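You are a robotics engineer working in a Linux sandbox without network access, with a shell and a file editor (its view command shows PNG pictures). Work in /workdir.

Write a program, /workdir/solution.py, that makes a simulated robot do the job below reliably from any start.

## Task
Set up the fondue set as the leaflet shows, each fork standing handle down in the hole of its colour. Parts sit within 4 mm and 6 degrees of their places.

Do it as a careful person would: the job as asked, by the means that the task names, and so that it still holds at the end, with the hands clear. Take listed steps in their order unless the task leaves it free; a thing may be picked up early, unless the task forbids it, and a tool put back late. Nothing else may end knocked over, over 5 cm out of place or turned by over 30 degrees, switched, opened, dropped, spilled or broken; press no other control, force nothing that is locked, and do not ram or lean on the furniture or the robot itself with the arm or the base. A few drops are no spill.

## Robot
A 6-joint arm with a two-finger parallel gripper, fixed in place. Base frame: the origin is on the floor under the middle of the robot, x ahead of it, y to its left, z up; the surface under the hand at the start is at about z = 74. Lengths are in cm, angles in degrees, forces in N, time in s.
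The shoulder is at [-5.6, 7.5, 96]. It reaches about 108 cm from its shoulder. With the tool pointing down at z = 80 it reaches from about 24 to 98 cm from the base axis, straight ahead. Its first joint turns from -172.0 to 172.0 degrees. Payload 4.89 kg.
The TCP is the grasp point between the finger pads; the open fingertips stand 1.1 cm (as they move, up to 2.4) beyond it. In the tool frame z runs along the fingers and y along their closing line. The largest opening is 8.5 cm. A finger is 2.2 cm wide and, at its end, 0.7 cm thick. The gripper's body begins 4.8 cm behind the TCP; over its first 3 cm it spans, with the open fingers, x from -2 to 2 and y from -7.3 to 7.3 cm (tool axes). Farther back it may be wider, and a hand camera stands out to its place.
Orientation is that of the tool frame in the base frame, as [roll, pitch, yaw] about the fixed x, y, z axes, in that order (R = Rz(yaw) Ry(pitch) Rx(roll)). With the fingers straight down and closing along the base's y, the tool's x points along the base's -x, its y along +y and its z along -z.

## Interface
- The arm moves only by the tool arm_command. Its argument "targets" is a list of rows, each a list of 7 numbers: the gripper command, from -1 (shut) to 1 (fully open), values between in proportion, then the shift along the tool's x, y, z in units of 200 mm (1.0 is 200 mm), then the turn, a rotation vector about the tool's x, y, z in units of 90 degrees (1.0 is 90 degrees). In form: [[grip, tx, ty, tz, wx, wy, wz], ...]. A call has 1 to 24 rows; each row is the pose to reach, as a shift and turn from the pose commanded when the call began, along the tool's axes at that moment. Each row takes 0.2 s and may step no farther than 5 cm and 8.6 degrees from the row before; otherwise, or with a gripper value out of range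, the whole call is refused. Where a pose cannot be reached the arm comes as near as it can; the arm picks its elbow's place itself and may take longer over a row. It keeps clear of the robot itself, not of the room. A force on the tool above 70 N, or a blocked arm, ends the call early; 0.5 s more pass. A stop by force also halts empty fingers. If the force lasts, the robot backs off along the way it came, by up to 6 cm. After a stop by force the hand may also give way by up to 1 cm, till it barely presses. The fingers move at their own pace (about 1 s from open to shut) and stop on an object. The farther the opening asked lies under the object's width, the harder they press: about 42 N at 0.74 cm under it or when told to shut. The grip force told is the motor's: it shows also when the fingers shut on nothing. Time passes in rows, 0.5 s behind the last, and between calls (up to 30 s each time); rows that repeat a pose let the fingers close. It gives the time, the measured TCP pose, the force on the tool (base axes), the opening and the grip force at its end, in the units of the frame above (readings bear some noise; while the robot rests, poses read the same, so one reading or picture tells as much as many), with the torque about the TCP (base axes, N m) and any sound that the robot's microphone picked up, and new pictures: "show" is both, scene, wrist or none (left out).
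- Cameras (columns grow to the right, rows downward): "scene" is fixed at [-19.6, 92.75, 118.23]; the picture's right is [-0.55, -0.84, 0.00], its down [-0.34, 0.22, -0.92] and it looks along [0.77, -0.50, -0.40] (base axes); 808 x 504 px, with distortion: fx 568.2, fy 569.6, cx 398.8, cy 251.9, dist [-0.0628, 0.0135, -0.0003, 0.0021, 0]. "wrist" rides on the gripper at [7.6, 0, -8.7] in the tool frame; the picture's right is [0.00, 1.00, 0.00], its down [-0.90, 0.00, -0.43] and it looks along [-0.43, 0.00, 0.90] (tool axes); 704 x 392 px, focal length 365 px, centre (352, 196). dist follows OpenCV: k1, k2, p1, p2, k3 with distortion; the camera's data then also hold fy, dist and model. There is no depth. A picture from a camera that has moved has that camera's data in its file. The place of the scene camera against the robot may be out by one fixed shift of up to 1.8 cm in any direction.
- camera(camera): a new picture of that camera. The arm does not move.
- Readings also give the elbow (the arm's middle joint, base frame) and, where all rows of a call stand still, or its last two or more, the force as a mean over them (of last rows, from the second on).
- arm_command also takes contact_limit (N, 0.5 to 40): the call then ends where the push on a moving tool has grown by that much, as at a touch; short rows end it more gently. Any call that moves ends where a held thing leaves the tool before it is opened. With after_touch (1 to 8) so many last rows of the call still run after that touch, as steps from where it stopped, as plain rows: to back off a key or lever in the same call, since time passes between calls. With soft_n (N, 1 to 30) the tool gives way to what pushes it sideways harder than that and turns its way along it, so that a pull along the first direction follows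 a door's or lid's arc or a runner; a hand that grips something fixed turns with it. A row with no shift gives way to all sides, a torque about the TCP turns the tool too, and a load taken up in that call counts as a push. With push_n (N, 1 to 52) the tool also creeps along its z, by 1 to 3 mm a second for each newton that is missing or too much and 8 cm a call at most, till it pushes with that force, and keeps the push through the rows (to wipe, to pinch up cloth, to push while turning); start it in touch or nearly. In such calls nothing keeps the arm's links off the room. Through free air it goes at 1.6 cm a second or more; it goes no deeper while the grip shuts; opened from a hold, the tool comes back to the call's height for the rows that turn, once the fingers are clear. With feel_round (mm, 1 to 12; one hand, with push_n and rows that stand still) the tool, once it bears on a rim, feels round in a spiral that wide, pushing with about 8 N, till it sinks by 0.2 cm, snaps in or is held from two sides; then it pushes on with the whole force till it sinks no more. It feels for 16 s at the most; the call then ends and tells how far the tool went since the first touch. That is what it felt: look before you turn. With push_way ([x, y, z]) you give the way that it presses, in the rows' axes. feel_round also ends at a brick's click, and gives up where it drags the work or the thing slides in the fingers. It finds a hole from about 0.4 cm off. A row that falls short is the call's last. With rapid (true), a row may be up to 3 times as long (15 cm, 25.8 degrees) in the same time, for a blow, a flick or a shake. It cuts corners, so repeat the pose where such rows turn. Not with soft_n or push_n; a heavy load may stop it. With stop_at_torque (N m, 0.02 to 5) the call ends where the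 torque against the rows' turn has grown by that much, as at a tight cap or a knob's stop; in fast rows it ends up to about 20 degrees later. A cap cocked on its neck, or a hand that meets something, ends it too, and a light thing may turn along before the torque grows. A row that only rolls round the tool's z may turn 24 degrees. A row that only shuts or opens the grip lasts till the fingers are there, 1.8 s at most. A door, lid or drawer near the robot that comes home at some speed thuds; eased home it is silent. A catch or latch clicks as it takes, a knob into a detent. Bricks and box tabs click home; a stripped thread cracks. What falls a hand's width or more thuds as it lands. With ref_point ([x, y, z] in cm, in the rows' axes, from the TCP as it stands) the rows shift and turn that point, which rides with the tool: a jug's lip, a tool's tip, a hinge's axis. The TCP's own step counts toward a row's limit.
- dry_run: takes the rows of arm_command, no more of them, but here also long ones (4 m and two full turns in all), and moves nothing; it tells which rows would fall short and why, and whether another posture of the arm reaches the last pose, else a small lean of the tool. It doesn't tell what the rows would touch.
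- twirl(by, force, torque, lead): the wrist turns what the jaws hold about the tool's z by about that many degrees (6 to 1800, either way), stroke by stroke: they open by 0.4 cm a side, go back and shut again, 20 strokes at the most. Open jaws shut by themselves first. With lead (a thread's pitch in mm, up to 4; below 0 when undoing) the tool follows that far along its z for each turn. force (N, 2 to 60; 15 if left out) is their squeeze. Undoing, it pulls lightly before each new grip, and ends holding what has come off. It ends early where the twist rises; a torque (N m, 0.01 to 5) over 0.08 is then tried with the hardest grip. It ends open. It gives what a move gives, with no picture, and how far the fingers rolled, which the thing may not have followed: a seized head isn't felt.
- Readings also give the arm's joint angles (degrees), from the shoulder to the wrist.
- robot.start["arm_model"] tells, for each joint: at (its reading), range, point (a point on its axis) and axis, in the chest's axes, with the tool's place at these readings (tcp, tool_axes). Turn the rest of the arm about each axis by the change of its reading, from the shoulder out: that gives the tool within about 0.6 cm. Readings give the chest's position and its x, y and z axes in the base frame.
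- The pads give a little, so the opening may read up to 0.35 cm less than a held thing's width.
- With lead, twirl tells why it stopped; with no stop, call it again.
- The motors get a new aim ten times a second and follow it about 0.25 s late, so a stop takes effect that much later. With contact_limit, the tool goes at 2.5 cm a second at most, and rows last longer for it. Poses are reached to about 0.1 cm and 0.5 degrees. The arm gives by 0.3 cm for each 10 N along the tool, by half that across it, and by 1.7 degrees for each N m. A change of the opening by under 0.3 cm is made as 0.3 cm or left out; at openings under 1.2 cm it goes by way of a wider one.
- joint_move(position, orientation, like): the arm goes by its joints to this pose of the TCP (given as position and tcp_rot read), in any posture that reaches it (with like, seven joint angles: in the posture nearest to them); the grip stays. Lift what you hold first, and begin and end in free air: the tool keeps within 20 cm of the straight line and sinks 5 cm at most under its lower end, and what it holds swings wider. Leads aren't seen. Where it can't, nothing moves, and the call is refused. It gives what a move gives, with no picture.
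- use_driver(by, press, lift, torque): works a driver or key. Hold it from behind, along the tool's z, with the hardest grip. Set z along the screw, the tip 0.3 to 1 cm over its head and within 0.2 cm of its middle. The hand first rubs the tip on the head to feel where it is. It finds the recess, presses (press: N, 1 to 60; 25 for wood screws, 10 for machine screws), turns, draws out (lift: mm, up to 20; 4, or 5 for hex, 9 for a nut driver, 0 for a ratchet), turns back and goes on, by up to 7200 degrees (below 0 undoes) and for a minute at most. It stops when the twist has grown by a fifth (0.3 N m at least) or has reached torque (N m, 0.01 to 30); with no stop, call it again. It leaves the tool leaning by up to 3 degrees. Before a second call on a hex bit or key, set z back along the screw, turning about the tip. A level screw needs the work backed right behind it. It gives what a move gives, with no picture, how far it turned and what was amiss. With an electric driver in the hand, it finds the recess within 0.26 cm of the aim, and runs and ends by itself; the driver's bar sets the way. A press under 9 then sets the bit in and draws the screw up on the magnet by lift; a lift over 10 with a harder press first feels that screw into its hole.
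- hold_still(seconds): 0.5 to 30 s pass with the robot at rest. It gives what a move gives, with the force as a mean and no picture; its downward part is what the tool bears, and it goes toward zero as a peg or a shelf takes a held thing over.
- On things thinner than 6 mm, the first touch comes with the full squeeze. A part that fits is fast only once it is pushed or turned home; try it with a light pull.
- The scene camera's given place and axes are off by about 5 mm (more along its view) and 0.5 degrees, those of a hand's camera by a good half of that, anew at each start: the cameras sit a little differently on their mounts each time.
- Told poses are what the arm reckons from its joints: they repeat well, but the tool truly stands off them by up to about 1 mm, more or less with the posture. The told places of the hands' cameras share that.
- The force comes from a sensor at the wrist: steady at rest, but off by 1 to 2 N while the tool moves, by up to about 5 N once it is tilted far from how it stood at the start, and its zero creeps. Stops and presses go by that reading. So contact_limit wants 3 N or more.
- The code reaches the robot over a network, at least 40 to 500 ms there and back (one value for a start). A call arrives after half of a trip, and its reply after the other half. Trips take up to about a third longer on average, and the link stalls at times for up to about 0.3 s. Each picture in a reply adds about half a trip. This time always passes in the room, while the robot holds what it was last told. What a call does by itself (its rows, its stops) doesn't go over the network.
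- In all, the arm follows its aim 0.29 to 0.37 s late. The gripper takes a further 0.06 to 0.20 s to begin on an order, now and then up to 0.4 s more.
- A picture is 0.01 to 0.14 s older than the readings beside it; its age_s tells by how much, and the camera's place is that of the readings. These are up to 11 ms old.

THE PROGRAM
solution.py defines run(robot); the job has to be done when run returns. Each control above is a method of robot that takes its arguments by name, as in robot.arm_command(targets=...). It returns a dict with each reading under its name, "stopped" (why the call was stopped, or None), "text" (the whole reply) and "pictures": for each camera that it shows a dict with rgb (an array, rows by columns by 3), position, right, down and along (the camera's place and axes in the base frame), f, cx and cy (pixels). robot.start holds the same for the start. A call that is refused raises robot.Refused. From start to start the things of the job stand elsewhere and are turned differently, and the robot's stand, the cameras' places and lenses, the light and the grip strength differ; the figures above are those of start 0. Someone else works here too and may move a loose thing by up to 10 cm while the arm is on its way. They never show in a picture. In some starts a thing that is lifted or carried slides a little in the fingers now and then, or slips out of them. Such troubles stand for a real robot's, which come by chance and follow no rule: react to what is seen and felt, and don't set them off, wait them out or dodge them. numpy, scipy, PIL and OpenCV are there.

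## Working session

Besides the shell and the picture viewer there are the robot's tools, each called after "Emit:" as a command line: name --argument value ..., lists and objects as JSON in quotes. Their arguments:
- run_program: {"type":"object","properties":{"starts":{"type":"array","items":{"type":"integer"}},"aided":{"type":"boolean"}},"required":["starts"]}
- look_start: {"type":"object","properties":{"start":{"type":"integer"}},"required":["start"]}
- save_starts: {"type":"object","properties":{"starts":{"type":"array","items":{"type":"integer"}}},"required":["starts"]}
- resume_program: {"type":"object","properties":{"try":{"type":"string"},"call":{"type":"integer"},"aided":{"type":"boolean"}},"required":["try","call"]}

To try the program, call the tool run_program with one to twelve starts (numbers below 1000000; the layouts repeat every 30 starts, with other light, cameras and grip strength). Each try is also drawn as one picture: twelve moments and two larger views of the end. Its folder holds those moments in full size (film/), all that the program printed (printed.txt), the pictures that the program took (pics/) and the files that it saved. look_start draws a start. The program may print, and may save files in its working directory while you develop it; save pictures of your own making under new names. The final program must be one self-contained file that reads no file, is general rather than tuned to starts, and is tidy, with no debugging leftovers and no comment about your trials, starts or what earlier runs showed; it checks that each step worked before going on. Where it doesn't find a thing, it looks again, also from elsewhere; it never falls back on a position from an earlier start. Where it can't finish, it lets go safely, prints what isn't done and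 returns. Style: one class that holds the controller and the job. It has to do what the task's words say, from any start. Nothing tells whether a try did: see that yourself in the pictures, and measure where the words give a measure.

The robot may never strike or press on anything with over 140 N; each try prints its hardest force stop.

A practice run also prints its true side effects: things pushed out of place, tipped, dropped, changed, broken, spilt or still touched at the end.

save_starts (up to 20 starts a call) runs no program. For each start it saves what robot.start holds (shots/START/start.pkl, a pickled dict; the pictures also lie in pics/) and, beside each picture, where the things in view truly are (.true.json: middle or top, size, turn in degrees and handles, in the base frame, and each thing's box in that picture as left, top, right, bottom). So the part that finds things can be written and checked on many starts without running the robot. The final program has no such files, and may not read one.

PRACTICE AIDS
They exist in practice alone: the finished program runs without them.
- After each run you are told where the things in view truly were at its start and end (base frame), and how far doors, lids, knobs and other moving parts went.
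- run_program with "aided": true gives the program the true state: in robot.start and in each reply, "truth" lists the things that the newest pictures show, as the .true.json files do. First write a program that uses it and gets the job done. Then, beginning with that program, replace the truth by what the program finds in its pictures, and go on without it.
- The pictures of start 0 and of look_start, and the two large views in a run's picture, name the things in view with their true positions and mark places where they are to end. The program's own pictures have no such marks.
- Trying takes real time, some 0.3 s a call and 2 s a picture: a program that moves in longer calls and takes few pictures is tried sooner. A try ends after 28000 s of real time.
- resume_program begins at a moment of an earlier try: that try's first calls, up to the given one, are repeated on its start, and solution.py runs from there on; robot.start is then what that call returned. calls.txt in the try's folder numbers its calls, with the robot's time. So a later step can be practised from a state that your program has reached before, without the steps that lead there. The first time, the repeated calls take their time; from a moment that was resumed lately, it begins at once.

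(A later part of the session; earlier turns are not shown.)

```bash
cd /workdir && wc -l src/*.py && cat src/a_head.py src/b_vision.py
```

```text
  144 src/a_head.py
  243 src/b_vision.py
  157 src/c_arm.py
  497 src/d_job.py
 1041 total
"""Sets up a fondue set: candle cup, tea light, three legs, ring, pot and three forks.

Things are found by fitting their outlines to the pictures of the wrist camera. A pose is a
4 x 4 matrix; a part's origin is the middle of its foot and its z is its axis. Units: cm, degrees.
"""
from contextlib import suppress
from types import SimpleNamespace

import cv2
import numpy as np
from scipy.optimize import least_squares
from scipy.spatial.transform import Rotation

UP = np.array([0.0, 0.0, 1.0])


# ---------------------------------------------------------------- geometry

def frame(shift=(0, 0, 0), turn=(0, 0, 0)):
    """The pose, or stack of poses, with this shift and rotation vector."""
    shift, turn = np.broadcast_arrays(np.asarray(shift, float), np.asarray(turn, float))
    pose = np.zeros(shift.shape[:-1] + (4, 4))
    turn = Rotation.from_rotvec(np.radians(turn).reshape(-1, 3)).as_matrix()
    pose[..., :3, :3] = turn.reshape(shift.shape[:-1] + (3, 3))
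    pose[..., :3, 3], pose[..., 3, 3] = shift, 1
    return pose


def inverse(pose):
    return np.linalg.inv(pose)


def apply(pose, points):
    return np.asarray(points) @ np.swapaxes(pose[..., :3, :3], -1, -2) + pose[..., None, :3, 3]


def heading(yaw):
    yaw = np.radians(yaw)
    return np.stack([np.cos(yaw), np.sin(yaw), 0 * yaw], -1)


def bearing(vector):
    return np.degrees(np.arctan2(vector[1], vector[0]))


def wrap(angle, period=360):
    return (angle + period / 2) % period - period / 2


def unit(vectors):
    return vectors / (np.linalg.norm(vectors, axis=-1, keepdims=True) + 1e-9)


def lean(pose):
    """The angle between a pose's z and the vertical."""
    return np.degrees(np.arccos(np.clip(pose[..., 2, 2], -1, 1)))


def gap(a, b):
    """The distance between the origins of two poses, seen from above."""
    return np.linalg.norm(a[:2, 3] - b[:2, 3])


def fingertip(opening):
    """How far the fingertips stand beyond the TCP; they swing on an arc."""
    return np.sqrt(5.67 ** 2 - (opening / 2 - 0.55) ** 2) - 3.2


# ---------------------------------------------------------------- the parts
# An outline has one row for each edge point. A circular edge is told by the slopes of the two faces
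# that meet there (90 faces up, 0 outward); it shows if just one of them faces the camera or, where
# it is a crease with contrast, if either does. A wall shows its two sides.

FLAT, TOP, FOOT, COLLAR = (90, 90), (90, 0), (0, -90), (0, 0)


def circle(radius, z, faces=FLAT, at=(0, 0), count=None, crease=True):
    count = count or int(np.clip(14 * radius, 12, 48))
    return [(*at, z, *out, *np.cross(UP, out), radius, *faces, crease, 0)
            for out in heading(np.arange(count) * 360 / count)]


def wall(radius, start, end, count):
    """start and end are points on the axis, or heights; radius may differ between them."""
    start, end = (point * UP if np.isscalar(point) else np.array(point) for point in (start, end))
    return [(*centre, 0, 0, 0, *unit(end - start), width, 0, 0, 0, side) for side in (-1, 1)
            for centre, width in zip(np.linspace(start, end, count), np.linspace(*np.resize(radius, 2), count))]


def patch(colour, radius, z, at=(0, 0), count=8):
    """Points round a circle that show this colour."""
    return [(colour, np.array([*at, z]) + radius * heading(np.arange(count) * 360 / count))]


def stripe(colour, heights):
    """Points along a rod's axis that show this colour."""
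    return [(colour, np.outer([z], UP)) for z in heights]


def shape(outline, colours=(), period=0, blank=None):
    """period is the turn about its axis after which the part looks the same, 0 if it is round;
    blank is a shape whose edges must not show."""
    table = np.array(outline, float)
    return SimpleNamespace(
        centre=table[:, :3], out=table[:, 3:6], along=table[:, 6:9], radius=table[:, 9],
        faces=heading(table[:, 10:12].T), crease=table[:, 12] > 0, side=table[:, 13],
        table=table, colours=colours, period=period, blank=blank)


BOARD_THICKNESS, TRAY_FLOOR, RECESS_DEPTH, HOLE_DEPTH = 2.8, 0.4, 0.6, 2.2
LEG_HOLES = [5.8 * heading(angle)[:2] for angle in (210, 90, 330)]
FORK_HOLES = {"blue": (11.8, 5.0), "yellow": (11.8, 0.0), "red": (11.8, -5.0)}

# The board's origin is the middle of the recess, level with the top; x points to the fork holes.
BOARD_MARKS = shape(sum((circle(1.355, 0, at=at, count=24) for at in FORK_HOLES.values()), []),
                    sum((patch(colour, 1.0, 0, at) for colour, at in FORK_HOLES.items()), []), period=360)
BOARD = shape(sum((circle(1.355, 0, at=at, count=24) + circle(0.66, 0, at=at) for at in FORK_HOLES.values()), [])
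              + sum((circle(0.635, 0, at=at, count=16) for at in LEG_HOLES), []), BOARD_MARKS.colours)
CUP = shape(circle(2.41, 1.58, TOP) + circle(2.39, 0.02, FOOT, count=24) + circle(2.15, 1.6, count=12),
            patch("brass", 2.2, 1.6) + patch("brass", 1.2, 1.0))
TEA_LIGHT = shape(circle(1.92, 1.7, TOP, count=36) + circle(1.9, 0.05, FOOT, count=12), patch("pale", 1.2, 1.7))
RING = shape(circle(6.89, 0.8, TOP) + circle(4.46, 0.8) + circle(6.9, 0, FOOT, count=24)
             + sum((circle(0.425, 0.8, at=at) for at in LEG_HOLES), []),
             patch("dark", 5.0, 0.8, count=12) + patch("dark", 6.5, 0.8, count=12), period=120)
POT = shape(circle(5.475, 6.22, count=64) + wall((0.93, 1.13), (-6.8, 0, 4.86), (-9.6, 0, 5.25), 8),
            patch("red", 0.4, 5.0, (-8.5, 0), count=12) + patch("red", 0.4, 4.9, (-7.4, 0))
            + patch("cream", 4.6, 6.0, count=5), period=360)

LEG_TOP = circle(0.61, 8.8, TOP) + circle(0.3, 8.8, COLLAR, count=8) + wall(0.3, 9.1, 9.5, 2)
RACKED_LEG = shape(LEG_TOP + wall(0.6, 2.4, 8.4, 8) + circle(0.69, 1.6, COLLAR))
SEATED_LEG = shape(LEG_TOP + wall(0.6, 3.0, 8.4, 8) + circle(0.635, HOLE_DEPTH, COLLAR))
HELD_LEG = shape(LEG_TOP + wall(0.6, 0.5, 8.4, 10) + circle(0.6, 0.2, (0, -40), count=20, crease=False)
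                 + circle(0.41, 0, (-30, -90)))
FALLEN_LEG = shape(circle(0.6, 8.8, COLLAR, count=8) + wall(0.27, 8.95, 9.35, 3) + wall((0.24, 0.14), 9.5, 9.9, 3)
                   + wall(0.6, 0.5, 8.6, 16) + circle(0.6, 0.33, (0, -30), count=16, crease=False)
                   + circle(0.41, 0, (-30, -90), count=16, crease=False), stripe("gleam", (4.5, 2.0, 3.3, 5.8, 7.0, 8.2)),
                   blank=shape(wall(0.6, 9.2, 10.6, 4) + wall(0.6, -1.2, -0.4, 2) + wall(0.2, -1.0, -0.3, 3)))

FORK_TOP = circle(0.59, 7.45, (0, 25), count=16) + circle(0.385, 8.0, (25, 90), count=16) + wall(0.2, 8.8, 14, 5)
FORK = (FORK_TOP + wall(0.595, 0.6, 7.2, 8) + circle(0.595, 0.24, (0, -33), count=20, crease=False)
        + circle(0.39, 0, (-33, -90), crease=False))
SEATED_FORK = FORK_TOP + wall(0.595, 2.8, 7.2, 8)




# ---------------------------------------------------------------- pictures

def colour_maps(lab):
    """For each colour name, how well (0 to 1) each pixel shows it."""
    light, chroma = lab[..., 0], np.hypot(lab[..., 1], lab[..., 2])
    hue = np.degrees(np.arctan2(lab[..., 2], lab[..., 1]))
    purity = chroma / (light + 16)
    ridges = cv2.morphologyEx(cv2.GaussianBlur(light, (0, 0), 1.3), cv2.MORPH_TOPHAT, np.ones((13, 13)))

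    def ramp(value, none, full):
        return np.clip((value - none) / (full - none), 0, 1)

    def near(centre, width):
        return ramp(abs(wrap(hue - centre)), width + 10, width)

    return {
        "red": near(32, 10) * ramp(purity, 0.4, 0.6),
        "yellow": near(83, 12) * ramp(purity, 0.47, 0.6),
        "blue": near(280, 20) * ramp(purity, 0.15, 0.3),
        "brass": near(88, 22) * np.maximum(ramp(purity, 0.42, 0.55), ramp(light, 88, 95)),
        "pale": ramp(light, 45, 65) * ramp(purity, 0.3, 0.2),
        "cream": ramp(light, 30, 45) * ramp(purity, 0.42, 0.3) * near(85, 25),
        "gleam": cv2.dilate(ramp(purity, 0.3, 0.2) * ramp(ridges, 2, 6), np.ones((5, 5))),
        "dark": ramp(light, 52, 42) * ramp(chroma, 12, 7),
    }


def make_view(picture, camera, tool, opening):
    """Prepares a picture: its colours, its edges by direction, and the pixels that no finger hides."""
    lab = cv2.cvtColor(picture["rgb"].astype(np.float32) / 255, cv2.COLOR_RGB2Lab)
    lab = cv2.GaussianBlur(lab, (0, 0), 0.7)
    across, down = cv2.Sobel(lab, -1, 1, 0) / 8, cv2.Sobel(lab, -1, 0, 1) / 8
    power = (across ** 2 + down ** 2).sum(2)
    noise = np.sqrt(np.median(power))
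    edges = np.dstack([(across ** 2 - down ** 2).sum(2), 2 * (across * down).sum(2)])
    edges /= (power + (2.5 * noise) ** 2)[..., None]
    view = SimpleNamespace(
        camera=camera, tool=tool, f=picture["f"], centre=np.array([picture["cx"], picture["cy"]]),
        lab=lab, noise=noise, colours=colour_maps(lab), free=np.ones(lab.shape[:2], np.float32),
        edges=[edges, cv2.GaussianBlur(edges, (0, 0), 1.5) * 1.5, cv2.GaussianBlur(edges, (0, 0), 4) * 2.5])
    pad = [(x, y, z) for x in (-1.1, 1.1) for y, z in ((0, 0), (0.75, 0), (1.3, -2), (1.5, -4), (0, -6))]
    link = [(1.3, 1.0, -3.7), (1.3, 3.0, -4.3), (1.3, 4.0, -7), (-1, 0, -7)]
    for side in (-1, 1):
        for body in (pad, link):
            corners = (np.array(body) + (0, opening / 2, fingertip(opening))) * (1, side, 1)
            hull = cv2.convexHull(project(view, apply(tool, corners)).round().astype(np.int32))
            cv2.fillConvexPoly(view.free, hull, 0)
    view.free = cv2.erode(view.free, np.ones((5, 5)), borderValue=0)
    return view


def project(view, points):
    local = (points - view.camera[:3, 3]) @ view.camera[:3, :3]
    return local[..., :2] / np.maximum(local[..., 2:], 1e-3) * view.f + view.centre


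def sample(image, pixels):
    """The image's values at these pixels; 0 outside."""
    flat = np.clip(pixels.reshape(-1, 2), -9, 9999).astype(np.float32)
    rows = np.resize(flat, (len(flat) // 1000 + 1, 1000, 2))
    values = cv2.remap(image, rows, None, cv2.INTER_LINEAR)
    return values.reshape(rows.size // 2, -1)[:len(flat)].reshape(pixels.shape[:-1] + image.shape[2:])


def trace(view, part, poses):
    """A part's outline in a picture: pixels, unit normals, and which points face the camera."""
    eye = np.einsum("...ji,...j->...i", poses[..., :3, :3], view.camera[:3, 3] - poses[..., :3, 3])
    eye = eye[..., None, :] - part.centre
    across = np.cross(part.along, eye)
    graze = np.minimum(part.radius / (np.linalg.norm(across, axis=-1) + 1e-9), 1)[..., None]
    across = unit(across)
    flank = graze * np.cross(across, part.along) + np.sqrt(1 - graze ** 2) * part.side[:, None] * across
    walls = part.side != 0
    out = np.where(walls[:, None], flank, part.out)
    beside = (out * eye).sum(-1) - part.radius
    first, second = (face[:, 0] * beside + face[:, 1] * eye[..., 2] > 0 for face in part.faces)
    end_on = abs((unit(eye) * part.along).sum(-1)) > 0.85
    facing = np.where(walls, graze[..., 0] < 1, ((first != second) | (first & part.crease)) & ~end_on)
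    points = part.centre + part.radius[:, None] * out
    pixels = project(view, apply(poses, points))
    tangent = unit(project(view, apply(poses, points + 0.01 * part.along)) - pixels)
    return pixels, tangent[..., ::-1] * (1, -1), facing


def edge_match(view, part, poses, blur=0):
    """How well the picture's edges follow the outline (up to 1), and how many points they bear out."""
    pixels, normals, facing = trace(view, part, poses)
    seen = facing * (sample(view.free, pixels) > 0.5)
    edges = sample(view.edges[blur], pixels)
    x, y = normals[..., 0], normals[..., 1]
    support = (np.minimum(edges[..., 0] * (x * x - y * y) + edges[..., 1] * 2 * x * y, 1) * seen).sum(-1)
    return support / (0.7 * seen + 0.3 * facing + 1e-3).sum(-1), support


def colour_match(view, part, poses):
    """How well the part's colours show (0 to 1), where they are in sight."""
    if not part.colours:
        return np.ones(poses.shape[:-2])
    shown = seen = total = 0
    for colour, points in part.colours:
        pixels = project(view, apply(poses, points))
        free = sample(view.free, pixels)
        shown = shown + (sample(view.colours[colour], pixels) * free).sum(-1)
        seen, total = seen + free.sum(-1), total + len(points)
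    return shown / np.maximum(seen, 0.4 * total)


def match(view, part, poses, blur=0):
    edges = edge_match(view, part, poses, blur)[0]
    if part.blank:
        edges = edges - 0.35 * np.maximum(edge_match(view, part.blank, poses, blur)[0], 0)
    return edges * (0.25 + 0.75 * colour_match(view, part, poses))


def nearest_edges(view, part, pose, reach):
    """The edge next to each outline point: which points have one, its pixel, normal and weight."""
    pixels, normals, facing = trace(view, part, pose)
    steps = np.arange(-reach - 1.5, reach + 2, 0.5)
    lines = pixels[:, None] + steps[:, None] * normals[:, None]
    profile = sample(view.lab, lines)
    slope = np.linalg.norm(profile[:, 2:] - profile[:, :-2], axis=2)
    left, middle, right = slope[:, :-2], slope[:, 1:-1], slope[:, 2:]
    strength = middle / (middle + 5 * view.noise)
    peaks = (middle > left) & (middle >= right) & (middle > 1.5 * view.noise)
    merit = peaks * strength * np.exp(-0.5 * (steps[2:-2] / (0.6 * reach)) ** 2)
    best = np.arange(len(pixels)), merit.argmax(1)
    curve = np.minimum((left - 2 * middle + right)[best], -1e-6)
    offset = steps[2:-2][best[1]] + 0.25 * (left - right)[best] / curve
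    found = pixels + offset[:, None] * normals
    good = facing & (merit[best] > 0) & (sample(view.free, pixels) > 0.5) & (sample(view.free, found) > 0.5)
    return good, found[good], normals[good], strength[best][good]


def misfit(view, part, pose, edges):
    good, found, normals, weight = edges
    return ((trace(view, part, pose)[0][good] - found) * normals).sum(1) * weight


def nudge(pose, change, axes=None):
    """The pose after a small shift and turn (six numbers) in these axes, else in its own."""
    step = frame(change[..., :3], change[..., 3:])
    return pose @ step if axes is None else axes @ step @ inverse(axes) @ pose


def fit(views, part, pose, spread, axes=None, start=np.zeros(6), reaches=(4, 2.5, 1.5)):
    """Draws a pose onto the edges; spread tells how far each of its six numbers may be off."""
    x = start / spread
    for reach in reaches:
        edges = [nearest_edges(view, part, nudge(pose, x * spread, axes), reach) for view in views]

        def errors(x):
            moved = nudge(pose, x * spread, axes)
            pixels = np.concatenate([misfit(v, part, moved, e) for v, e in zip(views, edges)]) / (0.2 * reach)
            return np.r_[np.sign(pixels) * np.sqrt(np.log1p(pixels ** 2)), x]

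        x = least_squares(errors, x, max_nfev=8).x
    return nudge(pose, x * spread, axes)


def search(views, part, pose, spread, axes=None, effort=1):
    """Like fit, for a pose that may be off by many pixels: tries ever closer clouds of poses first."""
    random = np.random.default_rng(0)
    best = np.zeros((1, 6))
    for scale, count in ((1, 1500), (0.4, 600), (0.15, 400), (0.06, 300)):
        parents = best[random.integers(len(best), size=effort * count)]
        cloud = np.r_[best, parents + scale * random.normal(size=parents.shape)]
        poses = nudge(pose, cloud * spread, axes)
        merit = np.mean([match(view, part, poses, scale > 0.2) for view in views], 0) - 0.003 * (cloud ** 2).sum(1)
        best = cloud[np.argsort(-merit)[:15]]
    return fit(views, part, pose, spread, axes, best[0] * spread, (2.5, 1.5))


def detect(view, part, rest, near=None, radius=60, count=4):
    """The likeliest places of a part in one picture, each with its match, best first.

    rest is the pose that the part would have at x = y = 0 and yaw 0.
    """
    middle = view.camera[:2, 3] if near is None else near[:2]
    key = part.colours[0][1].mean(0) if part.colours else part.centre.mean(0)
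    key = apply(rest, key)[0]
    distance = view.camera[2, 3] - key[2]
    ticks = np.arange(-radius, radius, 2.5 * distance / view.f)
    spots = np.stack(np.meshgrid(ticks, ticks, key[2]), -1).reshape(-1, 3)
    spots = spots[np.hypot(*spots.T[:2]) < radius] + (*middle, 0)
    spots = spots[sample(view.free, project(view, spots)) > 0.5]
    turn = frame(-key) @ rest
    if part.colours:
        colour, points = part.colours[0]
        shown = sample(view.colours[colour], project(view, spots[:, None] + apply(turn, points)))
        spots = spots[shown.mean(1) > 0.45]
    period = part.period if lean(rest) < 1 else 360
    yaws = np.arange(0, period, 4.0) if period else np.zeros(1)
    found, sparse = [], shape(part.table[::7])
    for some in np.array_split(spots, len(spots) * len(yaws) // 20000 + 1):
        poses = (frame(some[:, None], yaws[:, None] * UP) @ turn).reshape(-1, 4, 4)
        poses = poses[colour_match(view, part, poses) > 0.45]
        poses = poses[np.argsort(-match(view, sparse, poses, blur=1))[:1000]]
        found.append((match(view, part, poses, blur=1), poses))
    merit, poses = map(np.concatenate, zip(*found))
    results = []
    while len(results) < count and merit.max(initial=0) > 0.15:
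        best = poses[merit.argmax()]
        merit[np.linalg.norm(poses[:, :2, 3] - best[:2, 3], axis=1) < 1.5] = 0
        best = fit([view], part, best, np.array([0.3, 0.3, 0.2, 0.1, 0.1, 3]), frame(best[:3, 3]))
        results.append((float(match(view, part, best)), best))
    return sorted(results, key=lambda result: -result[0])


def locate(views, part, point, leans, floor):
    """The poses that fit all pictures best, for a part near this point that leans within these limits."""
    random = np.random.default_rng(0)
    centre = frame(min(part.centre[:, 2].max(), 10) / 2 * UP)
    size = np.median(np.linalg.norm(part.centre - centre[:3, 3], axis=1) + part.radius)
    sparse = shape(part.table[::3], part.colours)

    def rate(measure, form, poses, *blur):
        merits = []
        for some in np.array_split(poses.reshape(-1, 4, 4) @ inverse(centre), poses.size // 80000 + 1):
            angles = lean(some)
            lowest = (apply(some, sparse.centre)[..., 2] - np.outer(heading(angles)[:, 1], sparse.radius)).min(1)
            possible = (lowest > floor - 0.3) & (angles >= leans[0]) & (angles <= leans[1])
            merits.append(possible * np.mean([measure(view, form, some, *blur) for view in views], 0))
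        return np.concatenate(merits).reshape(poses.shape[:-2])

    count = 400000
    turns = random.uniform(*leans, (count, 1)) * heading(random.uniform(0, 360, count))
    poses = frame(random.normal(point, (1.8, 1.8, 2 + size / 5), (count, 3)), turns)
    poses = poses @ frame(turn=random.uniform(-180, 180, (count, 1)) * UP)
    colours = rate(colour_match, part, poses)
    poses = poses[colours >= min(0.6, np.quantile(colours, 0.97))][:count // 4]
    poses = poses[np.argsort(-rate(match, sparse, poses, 1))]
    for keep, stride, blur in ((600, 0.3, 2), (400, 0.2, 1), (300, 0.15, 1), (200, 0.1, 0), (150, 0.1, 0),
                               (100, 0.1, 0), (60, 0.05, 0), (30, 0.05, 0), (15, 0.02, 0)):
        sizes = stride * np.array([1, 1, 1, 57 / size, 57 / size, 100 if part.period else 0])
        changes = sizes * random.standard_t(2, (keep, 9000 // keep, 6))
        changes[:, 0] = 0
        changes[:, -3:, 3] += 180
        cloud = nudge(poses[:keep, None], changes)
        merits = rate(match, part, cloud, blur)
        poses = cloud[np.arange(keep), merits.argmax(1)][np.argsort(-merits.max(1))]
    return poses @ inverse(centre)
```

```bash
cd /workdir && cat src/c_arm.py
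```

```text
# ---------------------------------------------------------------- the arm

DOWN = frame(turn=(0, 180, 0))
WIDEST = 8.5


def hand(position=(0, 0, 0), yaw=0, tilt=0, roll=0):
    """A tool pose: fingers down, the camera looking toward yaw; tilt swings the fingers that way."""
    pose = frame(position)
    pose[:3, :3] = Rotation.from_euler("ZYX", [yaw, -tilt, roll], degrees=True).as_matrix()
    return pose @ DOWN


def hand_angles(pose):
    """Yaw, tilt and roll of a tool pose; the yaw is counted so that the last joint needn't flip."""
    yaw, pitch, roll = Rotation.from_matrix((pose @ DOWN)[:3, :3]).as_euler("ZYX", degrees=True)
    arm = bearing(pose[:2, 3] - (6, 0)) - 11
    return np.array([arm + wrap(yaw - arm), -pitch, roll])


def raised(pose, height):
    return frame(height * UP) @ pose


def backed(tool, distance):
    """The tool pose this far back along the fingers."""
    return tool @ frame(-distance * UP)


def line(start, goal, stride):
    """Tool poses in even steps from just after the start to the goal; a long way bends round the robot."""
    a, b = (np.r_[np.hypot(*pose[:2, 3]), bearing(pose[:2, 3]), pose[2, 3], hand_angles(pose)] for pose in (start, goal))
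    length = np.linalg.norm((b - a)[:3] * (1, np.radians(max(a[0], b[0])), 1))
    count = int(max(length / stride, abs(b - a)[3:].sum() / 8)) + 1
    return [hand(radius * heading(angle) + z * UP, *angles)
            for radius, angle, z, *angles in np.linspace(a, b, count + 1)[1:]]


def strain(tool):
    """0 for a pose that the arm reaches with ease; grows beyond its reach and its wrist's limits."""
    wrist = tool[:3, 3] - 24.2 * tool[:3, 2] - (6, 0, 96)
    turn = bearing(wrist) - np.degrees(np.arcsin(min(1, 13.4 / np.hypot(*wrist[:2]))))
    bend = np.cross(heading(turn + 90), tool[:3, 2])
    wrist += 10 * unit(bend)
    reach = np.hypot(wrist @ heading(turn), wrist[2])
    twist = abs(bearing([bend @ tool[:3, 0], bend @ tool[:3, 1]]))
    return max(0, reach - 80) + max(0, twist - 165) / 5 + 20 * max(0, 0.3 - np.linalg.norm(bend))


def within_reach(tool):
    """The pose drawn toward the robot as far as the arm needs."""
    while strain(tool) > 0 and np.hypot(*tool[:2, 3]) > 45:
        tool = frame(-heading(bearing(tool[:2, 3]))) @ tool
    return tool


def hand_body(opening):
    """Points that fill the fingers, the gripper's body and the camera, in tool axes."""
    def box(low, high):
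        ticks = [np.linspace(a, b, int((b - a) / 1.5) + 2) for a, b in zip(low, high)]
        return np.stack(np.meshgrid(*ticks), -1).reshape(-1, 3)

    inner, tip = opening / 2, fingertip(opening)
    half = np.r_[box((-1.1, inner, tip - 1), (1.1, inner + 0.8, tip)),
                 box((-1.1, inner, tip - 4), (1.1, inner + 1.5, tip - 1)),
                 box((-1.5, inner, tip - 6), (1.5, inner + 3.3, tip - 4.2)),
                 box((-2, 0, -9), (2, 7.3, -4.8)), box((-3.5, 0, -20), (3.5, 4, -9)), box((2, 0, -9), (11, 3, -7))]
    return np.r_[half, half * (1, -1, 1)]


def distances(points, posts):
    """How far each point is beside and above each upright post (x, y, radius, top)."""
    posts = np.reshape(posts, (-1, 4))
    return np.linalg.norm(points[:, None, :2] - posts[:, :2], axis=2) - posts[:, 2], points[:, 2:] - posts[:, 3]


# ---------------------------------------------------------------- the steps of the leaflet

LYING = frame(turn=(0, -90, 0))
PINCH = 1.55  # how far beyond the TCP a thin thing lies between the pads


def grips_from_above(height, width, yaws=range(0, 360, 15), radius=0, tilts=(0,), handicap=0):
    """Tool poses in a part's axes, with the fingertips at this height and closing along a radius."""
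    return [(handicap + 8 * abs(tilt),
             backed(hand(radius * heading(yaw) + height * UP, yaw + 90, tilt), fingertip(width)))
            for yaw in yaws for tilt in tilts]


def grips_on_lying_rod(heights):
    """Slanted grips that let the hand stand a lying rod up, then grips that serve just to move it."""
    def grip(z, yaw, tilt):
        return frame(z * UP) @ inverse(LYING) @ backed(hand(yaw=yaw, tilt=tilt), PINCH)

    return ([(60 * rank + 5 * abs(skew), grip(z, skew, 25)) for rank, z in enumerate(heights) for skew in (0, -12, 12)]
            + [(400 + 10 * abs(z - 5), grip(z, yaw, tilt)) for z in (2, 3.5, 5, 6.5)
               for yaw, tilt in ((0, 0), (0, -20), (180, 0), (180, 20))])


def step(name, looks, rest, grips, jaws, seat, entry, radius, height, turns=range(0, 360, 15)):
    """One part to be put in its place.

    looks are its shapes as it waits, when fallen, in the hand and when seated; rest is how it waits,
    over the tray's floor; grips are tool poses in its axes, each with a handicap; jaws are the openings
    before the grip, on the part, and asked for; seat is its place on the board, which it enters from
    the height entry; turns are the yaws that it may have there.
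    """
    waiting, fallen, held, seated = looks
    hull = [radius * heading(np.arange(0, 360, 30)) + z * UP for z in np.linspace(0, height, int(height / 2) + 2)]
    return SimpleNamespace(
        name=name, waiting=waiting, fallen=fallen, held=shape(held.table), seated=seated, rest=rest, grips=grips,
        open=jaws[0], width=jaws[1], squeeze=jaws[2], seat=frame(seat), entry=entry, radius=radius, height=height,
        turns=turns, rod=radius < 1, body=np.concatenate(hull + [fallen.centre[fallen.side != 0]]),
        pose=None, homes=[], tried=[], astray=False, done=False)


def leaflet():
    askew = (0, 25, -25, -50)
    steps = [
        step("candle cup", [CUP] * 4, frame(), grips_from_above(0.8, 4.8, tilts=askew), (6.8, 4.8, 4.0),
             (0, 0, -RECESS_DEPTH), RECESS_DEPTH, 2.4, 1.6),
        step("tea light", [TEA_LIGHT] * 4, frame(), grips_from_above(1.0, 3.8, tilts=askew), (5.8, 3.8, 3.4),
             (0, 0, 0.3), 0.7, 1.9, 1.7)]
    steps += [
        step(f"leg {number}", [RACKED_LEG, FALLEN_LEG, HELD_LEG, SEATED_LEG], frame(),
             grips_from_above(5.4, 1.2) + grips_on_lying_rod((5.8, 7.4, 4.8)), (3.2, 1.2, 0),
             (*hole, -HOLE_DEPTH), HOLE_DEPTH, 0.6, 10)
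        for number, hole in enumerate(LEG_HOLES, 1)]
    steps += [
        step("ring", [RING] * 4, frame(0.9 * UP), grips_from_above(0.1, 2.5, (30, 150, 270), 5.675)
             + grips_from_above(0.1, 2.5, range(0, 360, 60), 5.675, handicap=150),
             (4.5, 2.5, 0), (0, 0, 6.6), 1.2, 6.9, 0.8, turns=(0, 120, 240)),
        step("pot", [POT] * 4, frame(), grips_from_above(3.9, 0.6, (0,), 5.4)
             + grips_from_above(3.9, 0.6, (-80, -40, 40, 80), 5.4, handicap=250),
             (3.0, 0.6, 0), (0, 0, 6.6), 0.9, 5.7, 6.4, turns=(0,))]
    for colour, hole in FORK_HOLES.items():
        free = shape(FORK, stripe(colour, (4.0, 1.0, 2.5, 5.5, 7.2)))
        seated = shape(SEATED_FORK, stripe(colour, (3.5, 5.0, 6.5)))
        steps.append(step(f"{colour} fork", [free, free, free, seated], raised(LYING, 1.6),
                          grips_on_lying_rod((5.8, 4.8)), (2.8, 1.15, 0),
                          (*hole, -HOLE_DEPTH), HOLE_DEPTH, 0.6, 19.2, turns=range(-60, 65, 5)))
    return steps


def middle(part, pose):
    """The middle of a part's main body."""
    return apply(pose, min(part.height, 9) / 2 * UP)[0]


def unrolled(pose):
    """A leaning rod's pose, turned about the rod so that its y is level."""
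    level = unit(np.cross(pose[:3, 2], UP))
    pose = pose.copy()
    pose[:3, :2] = np.c_[np.cross(level, pose[:3, 2]), level]
    return pose
```

```bash
cd /workdir && sed -n 1,420p src/d_job.py
```

```text
class Setback(Exception):
    """A step went wrong."""


class Fondue:
    """The controller and the job."""

    def __init__(self, robot):
        self.robot = robot
        self.read(robot.start)
        self.asked = self.opening
        picture = robot.start["pictures"]["wrist"]
        camera = frame(picture["position"])
        axes = np.stack([picture["right"], picture["down"], picture["along"]], 1)
        camera[:3, :3] = Rotation.from_matrix(axes).as_matrix()
        self.mount = inverse(self.tool) @ camera
        self.table = 74.0
        self.board = None
        self.steps = leaflet()
        self.rack = []
        self.held = None  # the part in the hand
        self.hold = None  # its pose in tool axes

    # ------------------------------------------------------------ moving

    def read(self, reply):
        self.reply = reply
        self.opening = reply["opening"]
        self.tool = frame(reply["position"])
        self.tool[:3, :3] = Rotation.from_euler("xyz", reply["tcp_rot"], degrees=True).as_matrix()

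    def move(self, *goals, opening=None, stride=4.0, rest=0, show=False, **options):
        """Goes through the goals. Returns False if the move was cut short."""
        if opening is not None:
            self.asked = opening
        corners = [self.tool, *goals]
        path = sum((line(a, b, stride) for a, b in zip(corners, goals)), []) + corners[-1:] * rest
        while path:
            rows, path = inverse(self.tool) @ path[:24], path[24:]
            turns = Rotation.from_matrix(rows[:, :3, :3]).as_rotvec(degrees=True)
            targets = np.c_[np.full(len(rows), 2 * self.asked / WIDEST - 1), rows[:, :3, 3] / 20, turns / 90]
            if show and not path:
                options["show"] = "wrist"
            try:
                self.read(self.robot.arm_command(targets=targets.tolist(), **options))
            except self.robot.Refused:
                return False
            stopped = self.reply["stopped"] or ""
            if self.held and ("left the tool" in stopped or self.opening < self.held.width - 0.35):
                self.held.pose, self.held = self.tool @ self.hold, None
                raise Setback("it slipped out of the fingers")
            if stopped or "out of reach" in self.reply["text"]:
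                return False
        return True

    def over(self, tool):
        """The pose above this one, upright enough and high enough to travel from."""
        yaw, tilt, _ = hand_angles(tool)
        return hand((*tool[:2, 3], max(tool[2, 3], self.table + 24)), yaw, np.clip(tilt, -20, 10))

    def travel(self, goal, **options):
        """Goes to the goal over the tops of all things. Returns whether it got there."""
        return self.move(*(within_reach(self.over(tool)) for tool in (self.tool, goal)), goal, **options)

    def carry(self, goal, **options):
        """Takes the held part to the goal, with the hand upright and 3 cm over the things on the way."""
        here, there = self.tool[:3, 3], goal[:3, 3]
        (yaw, tilt, _), (new_yaw, new_tilt, _) = hand_angles(self.tool), hand_angles(goal)
        tilt = min(tilt, new_tilt, key=abs)
        path = [self.tool]
        for corner in (hand(here, yaw, tilt), hand(here, new_yaw, tilt), hand(there, new_yaw, tilt), goal):
            path += line(path[-1], corner, 2)
        body = np.r_[hand_body(self.opening), apply(self.hold, self.held.body)]
        posts = self.posts(self.held) + [(0, 0, np.inf, self.board[2, 3])]
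        heights = []
        for tool in path:
            beside, above = distances(apply(tool, body), posts)
            heights.append(tool[2, 3] + 3 - above[beside < 1.5].min())
        heights[-1] = max(heights[-1], goal[2, 3])
        index = np.arange(len(path))
        heights = (heights - 2 * np.maximum(abs(index[:, None] - index) - 2, 0)).max(1)
        path = [raised(tool, height - tool[2, 3]) for tool, height in zip(path, heights)]
        if not self.move(*path, goal, stride=3, **options):
            raise Setback("the arm was stopped on its way")

    def settle(self, goal):
        """Goes to a pose close by as exactly as the arm can."""
        for _ in range(4):
            self.move(goal, stride=2, rest=1)
            if np.linalg.norm((self.tool - goal)[:3] @ (0, 0, 5, 1)) < 0.05:
                break

    def posts(self, but=None):
        """The things that stand up, each as (x, y, radius, top)."""
        return self.rack + [(*part.pose[:2, 3], part.radius, part.pose[2, 3] + part.height) for part in self.steps
                            if part is not but and part.pose is not None and lean(part.pose) < 45]

    def trouble(self, tool, opening, posts):
        """0 for a tool pose that is in reach and has room; about 200 where it begins to be neither."""
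        body = hand_body(opening)
        swept = np.concatenate([apply(backed(tool, back), body) for back in (0, 3, 6)])
        room = min(np.maximum(*distances(swept, posts)).min(initial=1.5),
                   apply(tool, body[body[:, 2] < -4])[:, 2].min() - self.table - 1.5)
        return 130 * (1.5 - room) + 1000 * max(0, -room) + 130 * max(strain(tool), strain(backed(tool, 3)))

    # ------------------------------------------------------------ looking

    def look(self):
        """The picture that the last move ended with, else a new one."""
        if "wrist" not in self.reply.get("pictures", {}):
            self.move(rest=1, show=True)
        return make_view(self.reply["pictures"]["wrist"], self.tool @ self.mount, self.tool, self.opening)

    def gaze(self, point, distance, turn=0, tilt=0):
        """Looks at a point from this far; turn is the yaw away from the arm's own direction."""
        eye = self.mount[:3, 3] + distance * np.array([-0.29, 0, 0.957])
        tool = within_reach(hand(point, bearing(point) + turn, tilt) @ frame(-eye))
        beside, above = distances(apply(tool, hand_body(WIDEST)), self.posts())
        tool = within_reach(raised(tool, 2.5 - above[beside < 4].min(initial=2.5)))
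        self.travel(tool, opening=None if self.held else WIDEST, rest=1, show=True)
        return self.look()

    def stations(self):
        """Points to look at, from the likeliest on, that together cover all the table within reach."""
        if self.board is None:
            scene = self.robot.start["pictures"]["scene"]
            eye, along = np.array(scene["position"]), np.array(scene["along"])
            centre = bearing(eye + along * (self.table - eye[2]) / along[2])
        else:
            centre = bearing(self.board[:2, 3])
        for turn, radius in ((25, 72), (-25, 72), (0, 62), (30, 55), (-30, 55), (20, 85), (-20, 85),
                             (60, 65), (-60, 65), (0, 42), (95, 65), (-95, 65)):
            yield radius * heading(np.clip(centre + turn, -110, 110)) + self.table * UP

    def find_board(self):
        """Finds the board: first where it last stood, then anywhere."""
        known = [] if self.board is None else [(apply(self.board, (8, 0, 0))[0], turn) for turn in (0, -50, 50)]
        for point, turn in known + [(point, 0) for point in self.stations()]:
            if self.track_board(self.gaze(point, 40, turn, -10)):
                return
        raise Setback("the board is not to be seen")

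    def track_board(self, view):
        """Brings the board's pose up to date if this picture shows it."""
        if self.board is not None:
            pose = search([view], BOARD, self.board, np.array([0.1, 0.1, 0.05, 0.02, 0.02, 0.2]))
            if edge_match(view, BOARD, pose)[1] > 24:
                self.board = pose
                return True
        for merit, pose in detect(view, BOARD_MARKS, frame((self.table + BOARD_THICKNESS) * UP))[:1]:
            if merit > 0.6:
                for part in self.steps:
                    if part.done:
                        part.pose = pose @ inverse(self.board) @ part.pose
                self.board = pose
                return True
        return False

    def calibrate(self):
        """Finds how the camera truly sits on the hand, and the board, from views at several angles."""
        views, poses = [], []
        for distance, turn, tilt in ((38, 0, -5), (25, 0, 22), (30, -75, -25), (24, 0, -18), (30, 75, -25),
                                     (28, 75, 10), (28, -75, 10)):
            view = self.gaze(apply(self.board, (4, 0, 0))[0], distance, turn, tilt)
            pose = search([view], BOARD, self.board, np.array([0.6, 0.6, 0.4, 0.3, 0.3, 1.5]))
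            if match(view, BOARD, pose) > 0.6:
                views.append(view)
                poses.append(pose)
        if len(views) < 5:
            raise Setback("the board was lost from sight")
        spread = np.array([1, 1, 1, 0.03, 0.03, 3, 0.3, 0.3, 0.3, 0.5, 0.5, 0.5])
        board = frame(poses[0][:3, 3], bearing(poses[0][:2, 0]) * UP)
        edges = [nearest_edges(view, BOARD, pose, 1.5) for view, pose in zip(views, poses)]

        def errors(x):
            for view in views:
                view.camera = view.tool @ nudge(self.mount, (x * spread)[6:])
            pose = nudge(board, (x * spread)[:6])
            return np.r_[np.concatenate([misfit(v, BOARD, pose, e) for v, e in zip(views, edges)]) / 2, x]

        solved = least_squares(errors, np.zeros(12))
        if np.median(abs(solved.fun)) > 0.5:
            raise Setback("the views of the board disagree")
        self.board = nudge(board, (solved.x * spread)[:6])
        self.mount = nudge(self.mount, (solved.x * spread)[6:])
        self.table = self.board[2, 3] - BOARD_THICKNESS

    def is_vacant(self, part, pose):
        """Whether this place is free of the parts that are set up and of the part's twins."""
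        return all(np.linalg.norm(middle(part, pose) - middle(other, other.pose)) > 0.8 for other in self.steps
                   if other is not part and other.pose is not None and (other.done or other.waiting is part.waiting))

    def spot(self, view, part, near=None):
        """Where this picture shows the part waiting, if anywhere."""
        rest = raised(part.rest, self.table + TRAY_FLOOR)
        for merit, pose in detect(view, part.waiting, rest, near, 60 if near is None else 14, count=6):
            if merit > 0.6 and self.is_vacant(part, pose):
                return pose
        return None

    def survey(self):
        """Looks over the table till all parts have been seen, and notes where each could be set down again."""
        for point in self.stations():
            view = self.gaze(point, 44, 0, -8)
            for part in self.steps:
                if part.pose is None:
                    part.pose = self.spot(view, part)
            if all(part.pose is not None for part in self.steps):
                break
        seen = [part for part in self.steps if part.pose is not None]
        legs = [part for part in seen if part.waiting is RACKED_LEG]
        for leg, pose in zip(legs, sorted((leg.pose for leg in legs), key=lambda pose: gap(pose, self.board))):
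            leg.pose = pose
            self.rack.append((*pose[:2, 3], 2, self.table + 2))
        for part in seen:
            part.homes = [part.pose]
        vacated = [part.pose[:3, 3] for part in seen if part.waiting is CUP or part.waiting is TEA_LIGHT]
        for leg in legs if vacated else []:
            spot = np.mean(vacated, 0) + leg.radius * UP
            leg.homes += [frame(spot, (bearing(spot) + turn) * UP) @ LYING @ frame(-5 * UP) for turn in (0, -35, 35)]

    def guesses(self, views, part, near=None):
        """The points in these pictures that look most like the part: as it waits, fallen, or as high as its seat."""
        fallen = raised(LYING, part.radius) if part.rod else frame()
        forms = ((part.waiting, raised(part.rest, self.table + TRAY_FLOOR)),
                 (part.fallen, raised(fallen, self.table + BOARD_THICKNESS / 2)),
                 (part.seated, frame((self.board[2, 3] + part.seat[2, 3]) * UP)))
        found = [guess for view in views for form, rest in forms
                 for guess in detect(view, form, rest, near, 60 if near is None else 25)]
        return [middle(part, pose) for merit, pose in sorted(found, key=lambda guess: -guess[0])
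                if merit > 0.42 and self.is_vacant(part, pose)][:3 * len(views)]

    def leads(self, part):
        """Points where the part may be: whatever looks like it near its last place, that place, then anywhere."""
        if part.pose is not None:
            last = middle(part, part.pose)
            last[2] = self.table + 2 if part.rod else max(self.table + 2, last[2] - 4)
            yield from self.guesses([self.gaze(last, 34, turn, -8) for turn in (-45, 45)], part, last)
            yield last
        for point in self.stations():
            yield from self.guesses([self.gaze(point, 44, 0, -8)], part)

    def hunt(self, part, point):
        """Looks from three sides for a part that may lie anyhow; yields match, shape, pose and pictures."""
        views = [self.gaze(point, 20 + 2 * part.radius, turn, 12) for turn in (-75, 0, 75)]
        if part.fallen is FALLEN_LEG:
            forms = [(RACKED_LEG, (0, 12)), (FALLEN_LEG, (40, 140))]
        else:
            forms = [(part.fallen, (0, 140 if part.rod else 95))]
        for form, leans in forms:
            for pose in locate(views, form, point + UP, leans, self.table):
                if self.is_vacant(part, pose):
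                    merits = np.array([match(view, form, pose) for view in views])
                    failures = sum(gap(pose, tool) < 8 for tool in part.tried)
                    yield (np.average(np.sort(merits), weights=(1, 2, 1)) - 0.02 * failures, form, pose,
                           [view for view, merit in zip(views, merits) if merit > 0.35])

    def sight(self, part):
        """Finds the part from close by; returns its shape and the pictures that show it."""
        if part.pose is not None and not part.astray:
            point = middle(part, part.pose)
            view = self.gaze(point, 22 + part.radius, -45)
            pose = self.spot(view, part, point)
            if pose is not None:
                part.pose = pose
                return part.waiting, [view]
        part.astray, visited, found = True, [], []
        for point in self.leads(part):
            while len(visited) < 12 and all(np.linalg.norm(point - other) > 3 for other in visited):
                visited.append(point)
                for find in sorted(self.hunt(part, point), key=lambda find: -find[0])[:1]:
                    if find[0] > 0.42:
                        found.append(find)
                        point = middle(part, find[2])
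            if any(find[0] > 0.58 - 0.02 * len(visited) for find in found):
                break
        if not found:
            raise Setback("it is not to be seen")
        _, form, part.pose, views = max(found, key=lambda find: find[0])
        return form, views

    # ------------------------------------------------------------ taking and placing

    def grip_for(self, part):
        """The best grip on the part as it lies, in its own axes; grips that were tried there count less."""
        if part.rod and lean(part.pose) > 15:
            part.pose = unrolled(part.pose)
        rim = [(x, y, 0) for x in np.arange(-8, 15) for y in np.arange(-7.5, 8) if abs(x - 3) > 10 or abs(y) > 7]
        posts = self.posts(part) + [(x, y, 1, z) for x, y, z in apply(self.board, rim)]
        choices = []
        for handicap, grip in part.grips:
            tool = part.pose @ grip
            trouble = self.trouble(tool, part.open, posts) if lean(tool @ DOWN) < 66 else np.inf
            if trouble < 500:
                yaw, tilt, roll = hand_angles(tool)
                repeats = sum(gap(tool, old) < 0.7 and abs(tool[:3, 1] @ old[:3, 1]) > 0.8 for old in part.tried)
                awkward = abs(wrap(yaw - bearing(tool[:2, 3]))) + 3 * abs(roll) + 8 * max(0, abs(tilt) - 35)
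                cost = handicap + trouble + awkward + 300 * repeats
                choices.append((cost, grip))
        if not choices:
            raise Setback("it lies so that it can't be gripped")
        return min(choices, key=lambda choice: choice[0])[1]

    def pick(self, part):
        """Takes the part and lifts it."""
        form, views = self.sight(part)
        grip = self.grip_for(part)
        part.tried.append(part.pose @ grip)
        if not self.travel(within_reach(backed(part.pose @ grip, 6)), opening=part.open, rest=1, show=True):
            raise Setback("the arm was stopped on its way")
        views.append(self.look())
        spread = np.array([0.2, 0.2, 0.1, 0.3, 0.3, 1.5])
        part.pose = search(views, form, part.pose, spread, frame(middle(part, part.pose)))
        if edge_match(views[-1], form, part.pose)[0] < 0.3:
            raise Setback("it is no longer where it was seen")
        tool = part.pose @ grip
        self.move(backed(tool, 5.5 if lean(part.pose) < 45 else 3), stride=2)
        if self.move(tool, stride=0.3, contact_limit=7):
            self.settle(tool)
        elif np.linalg.norm((self.tool - tool)[:3, 3]) < (1.2 if part.rod else 0.5):
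            self.move(backed(self.tool, 0.15), rest=1)
        else:
            raise Setback("the fingers met something")
        self.move(opening=part.squeeze, rest=5)
        if abs(self.opening - part.width) > 0.25:
            raise Setback("the fingers did not close on it")
        hold = inverse(self.tool) @ part.pose
        pinch = apply(hold @ grip, PINCH * UP)[0]
        square = np.degrees(np.cross(hold[:3, 2], unit(hold[:3, 2] * (1, 0, 1))))
        self.held, self.hold = part, frame(pinch * (1, 0, 1), square) @ frame(-pinch) @ hold
        self.move(raised(self.tool, 4), stride=1)
        self.check_hold()

    def check_hold(self):
        if lean(self.hold @ DOWN) > (78 if self.held.rod else 15):
            raise Setback("it can't be stood up in this grip")

    def gauge(self, view, felt=False):
        """Brings the part's pose in the hand up to date; felt tells that a touch has given its height."""
        part = self.held
        axes = frame(apply(view.tool, PINCH * UP)[0], hand_angles(view.tool)[0] * UP)
        twist = 0.1 if part.rod else 1.5
        firm = np.array([0.08, 0.03, 0.02 if felt else 0.08, 0.3, 0.7, twist])
        slid = np.array([0.3, 0.03, 0.02 if felt else 0.6, 0.3, 2, twist])
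        pose = view.tool @ self.hold
        cases = [(0, search([view], part.held, pose, firm, axes)),
                 (0.05, search([view], part.held, pose, slid, axes, effort=4))]
        if part.fallen is FALLEN_LEG and lean(self.hold @ DOWN) > 45 and not felt:
            upended = pose @ frame(part.height * UP, (180, 0, 0))
            cases.append((0.05, search([view], part.held, upended, slid, axes, effort=4)))
        merits = [match(view, part.held, pose) - doubt for doubt, pose in cases]
        if max(merits) > 0.25:
            self.hold = inverse(view.tool) @ cases[np.argmax(merits)][1]
            self.check_hold()

    def seat_for(self, part):
        """The part's place on the board, turned as suits the hand."""
        slanted = lean(self.hold @ DOWN) > 45
        yaw = bearing(self.board[:2, 0 if slanted else 1])

        def cost(seat):
            tool = self.aim(seat, 0)
            return abs(wrap(hand_angles(tool)[0] - yaw)) + self.trouble(tool, part.open, self.posts(part))

        return min((part.seat @ frame(turn=turn * UP) for turn in part.turns), key=cost)

    def aim(self, seat, height):
        """The tool pose that holds the part this high over its seat."""
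        return raised(self.board @ seat, height) @ inverse(self.hold)

    def approach(self, part, felt):
        """Carries the part to where the camera sees it and the board just ahead; returns its seat."""
        for checked in (False, True):
            seat, before = self.seat_for(part), self.board
            tool = self.aim(seat, part.entry + 3)
            self.carry(within_reach(frame(tool[:3, 2] * (-8, -8, 0)) @ tool), rest=1, show=True)
            view = self.look()
            self.gauge(view, felt)
            if (self.track_board(view) and gap(before, self.board) < 1) or checked:
                return seat
            self.find_board()

    def is_down(self, part, seat):
        """Whether the held part has sunk into its seat."""
        if not part.rod:
            self.gauge(self.look())
        return (self.tool @ self.hold)[2, 3] - (self.board @ seat)[2, 3] < (0.9 if part.rod else 0.3)

    def insert(self, part):
        """Lowers the part into its seat by touch; after a miss it looks again and feels round."""
        for attempt in range(4):
            seat = self.approach(part, felt=attempt > 0 and part.rod)
            self.move(self.aim(seat, part.entry + 3), stride=2)
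            self.settle(self.aim(seat, part.entry + 0.8))
            self.move(raised(self.tool, -part.entry - 2), stride=0.15, contact_limit=7, show=not part.rod)
            if attempt and not self.is_down(part, seat):
                self.move(rest=3, push_n=8, push_way=(-UP @ self.tool[:3, :3]).tolist(), feel_round=4)
            if self.is_down(part, seat):
                return
            pose = self.tool @ self.hold
            if part.rod:
                self.hold = inverse(self.tool) @ raised(pose, self.board[2, 3] - pose[2, 3])
            self.move(raised(self.tool, 3), stride=1)
        raise Setback("it does not go into its place")

    def release(self, opening):
        """Lets go and draws the hand back along the fingers."""
        if self.held:
            self.held.pose, self.held = self.tool @ self.hold, None
        self.move(opening=opening, rest=4)
        self.move(backed(self.tool, 6), stride=2)

    def put_back(self, part):
        """Sets the held part down where it, or another part, stood at first."""
        turns = (0,) if part.rod or part.fallen.period else range(0, 360, 30)
        tools = [home @ frame(turn=turn * UP) @ inverse(self.hold) for home in part.homes or [part.pose] for turn in turns]
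        tool = min(tools, key=lambda tool: 5 * lean(tool @ DOWN) + self.trouble(tool, part.open, self.posts(part)))
        self.carry(raised(tool, 3))
```

```bash
cd /workdir && sed -n '421,$p' src/d_job.py
```

```text
        self.move(raised(tool, -1), stride=0.15, contact_limit=6)

    def is_seated(self, part):
        """Whether two pictures from different sides show the part in its place."""
        views = []
        for turn in (-50, 50, 0, -95):
            views.append(self.gaze(middle(part, self.board @ part.seat), 26, turn))
            self.track_board(views[-1])
            if len(views) > 1:
                goal = self.board @ part.seat
                axes = frame(middle(part, goal))
                pose = search(views, part.seated, goal, np.array([0.15, 0.15, 0.1, 1, 1, 2]), axes)
                turned = abs(bearing((inverse(goal) @ pose)[:2, 0])) if part.seated.period else 0
                if (sum(match(view, part.seated, pose) > 0.42 for view in views) > 1 and max(lean(pose), turned) < 4.5
                        and np.linalg.norm(middle(part, pose) - axes[:3, 3]) < 0.33):
                    part.pose = pose
                    return True
        return False

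    # ------------------------------------------------------------ the job

    def put(self, part):
        """Does one step of the leaflet."""
        if part.astray:
            self.find_board()
            if part.pose is not None and gap(part.pose, self.board @ part.seat) < 2 and self.is_seated(part):
                return
        self.pick(part)
        self.insert(part)
        self.release(part.width + 1.4)
        if not self.is_seated(part):
            raise Setback("it does not sit in its place")

    def recover(self, part):
        """Frees the hand after a setback."""
        part.astray = True
        if self.held:
            with suppress(Setback):
                self.put_back(part)
        self.release(max(self.asked, part.open))

    def prepare(self):
        """Finds the board and the parts. Returns whether the board was found."""
        for _ in range(3):
            try:
                self.find_board()
                self.calibrate()
                self.survey()
                return True
            except Setback as setback:
                print(setback)
        return False

    def accomplish(self, part):
        """Tries a step till it is done, six times at the most."""
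        for _ in range(6):
            try:
                self.put(part)
                part.done = True
                break
            except Setback as setback:
                print(f"{part.name}: {setback}")
                self.recover(part)
        return part.done

    def work(self):
        if self.prepare():
            for part in self.steps:
                if not self.accomplish(part):
                    break
        self.move(self.over(self.tool))
        left = [part.name for part in self.steps if not part.done]
        print("Not done: " + ", ".join(left) if left else "The fondue set is set up.")


def run(robot):
    Fondue(robot).work()
```

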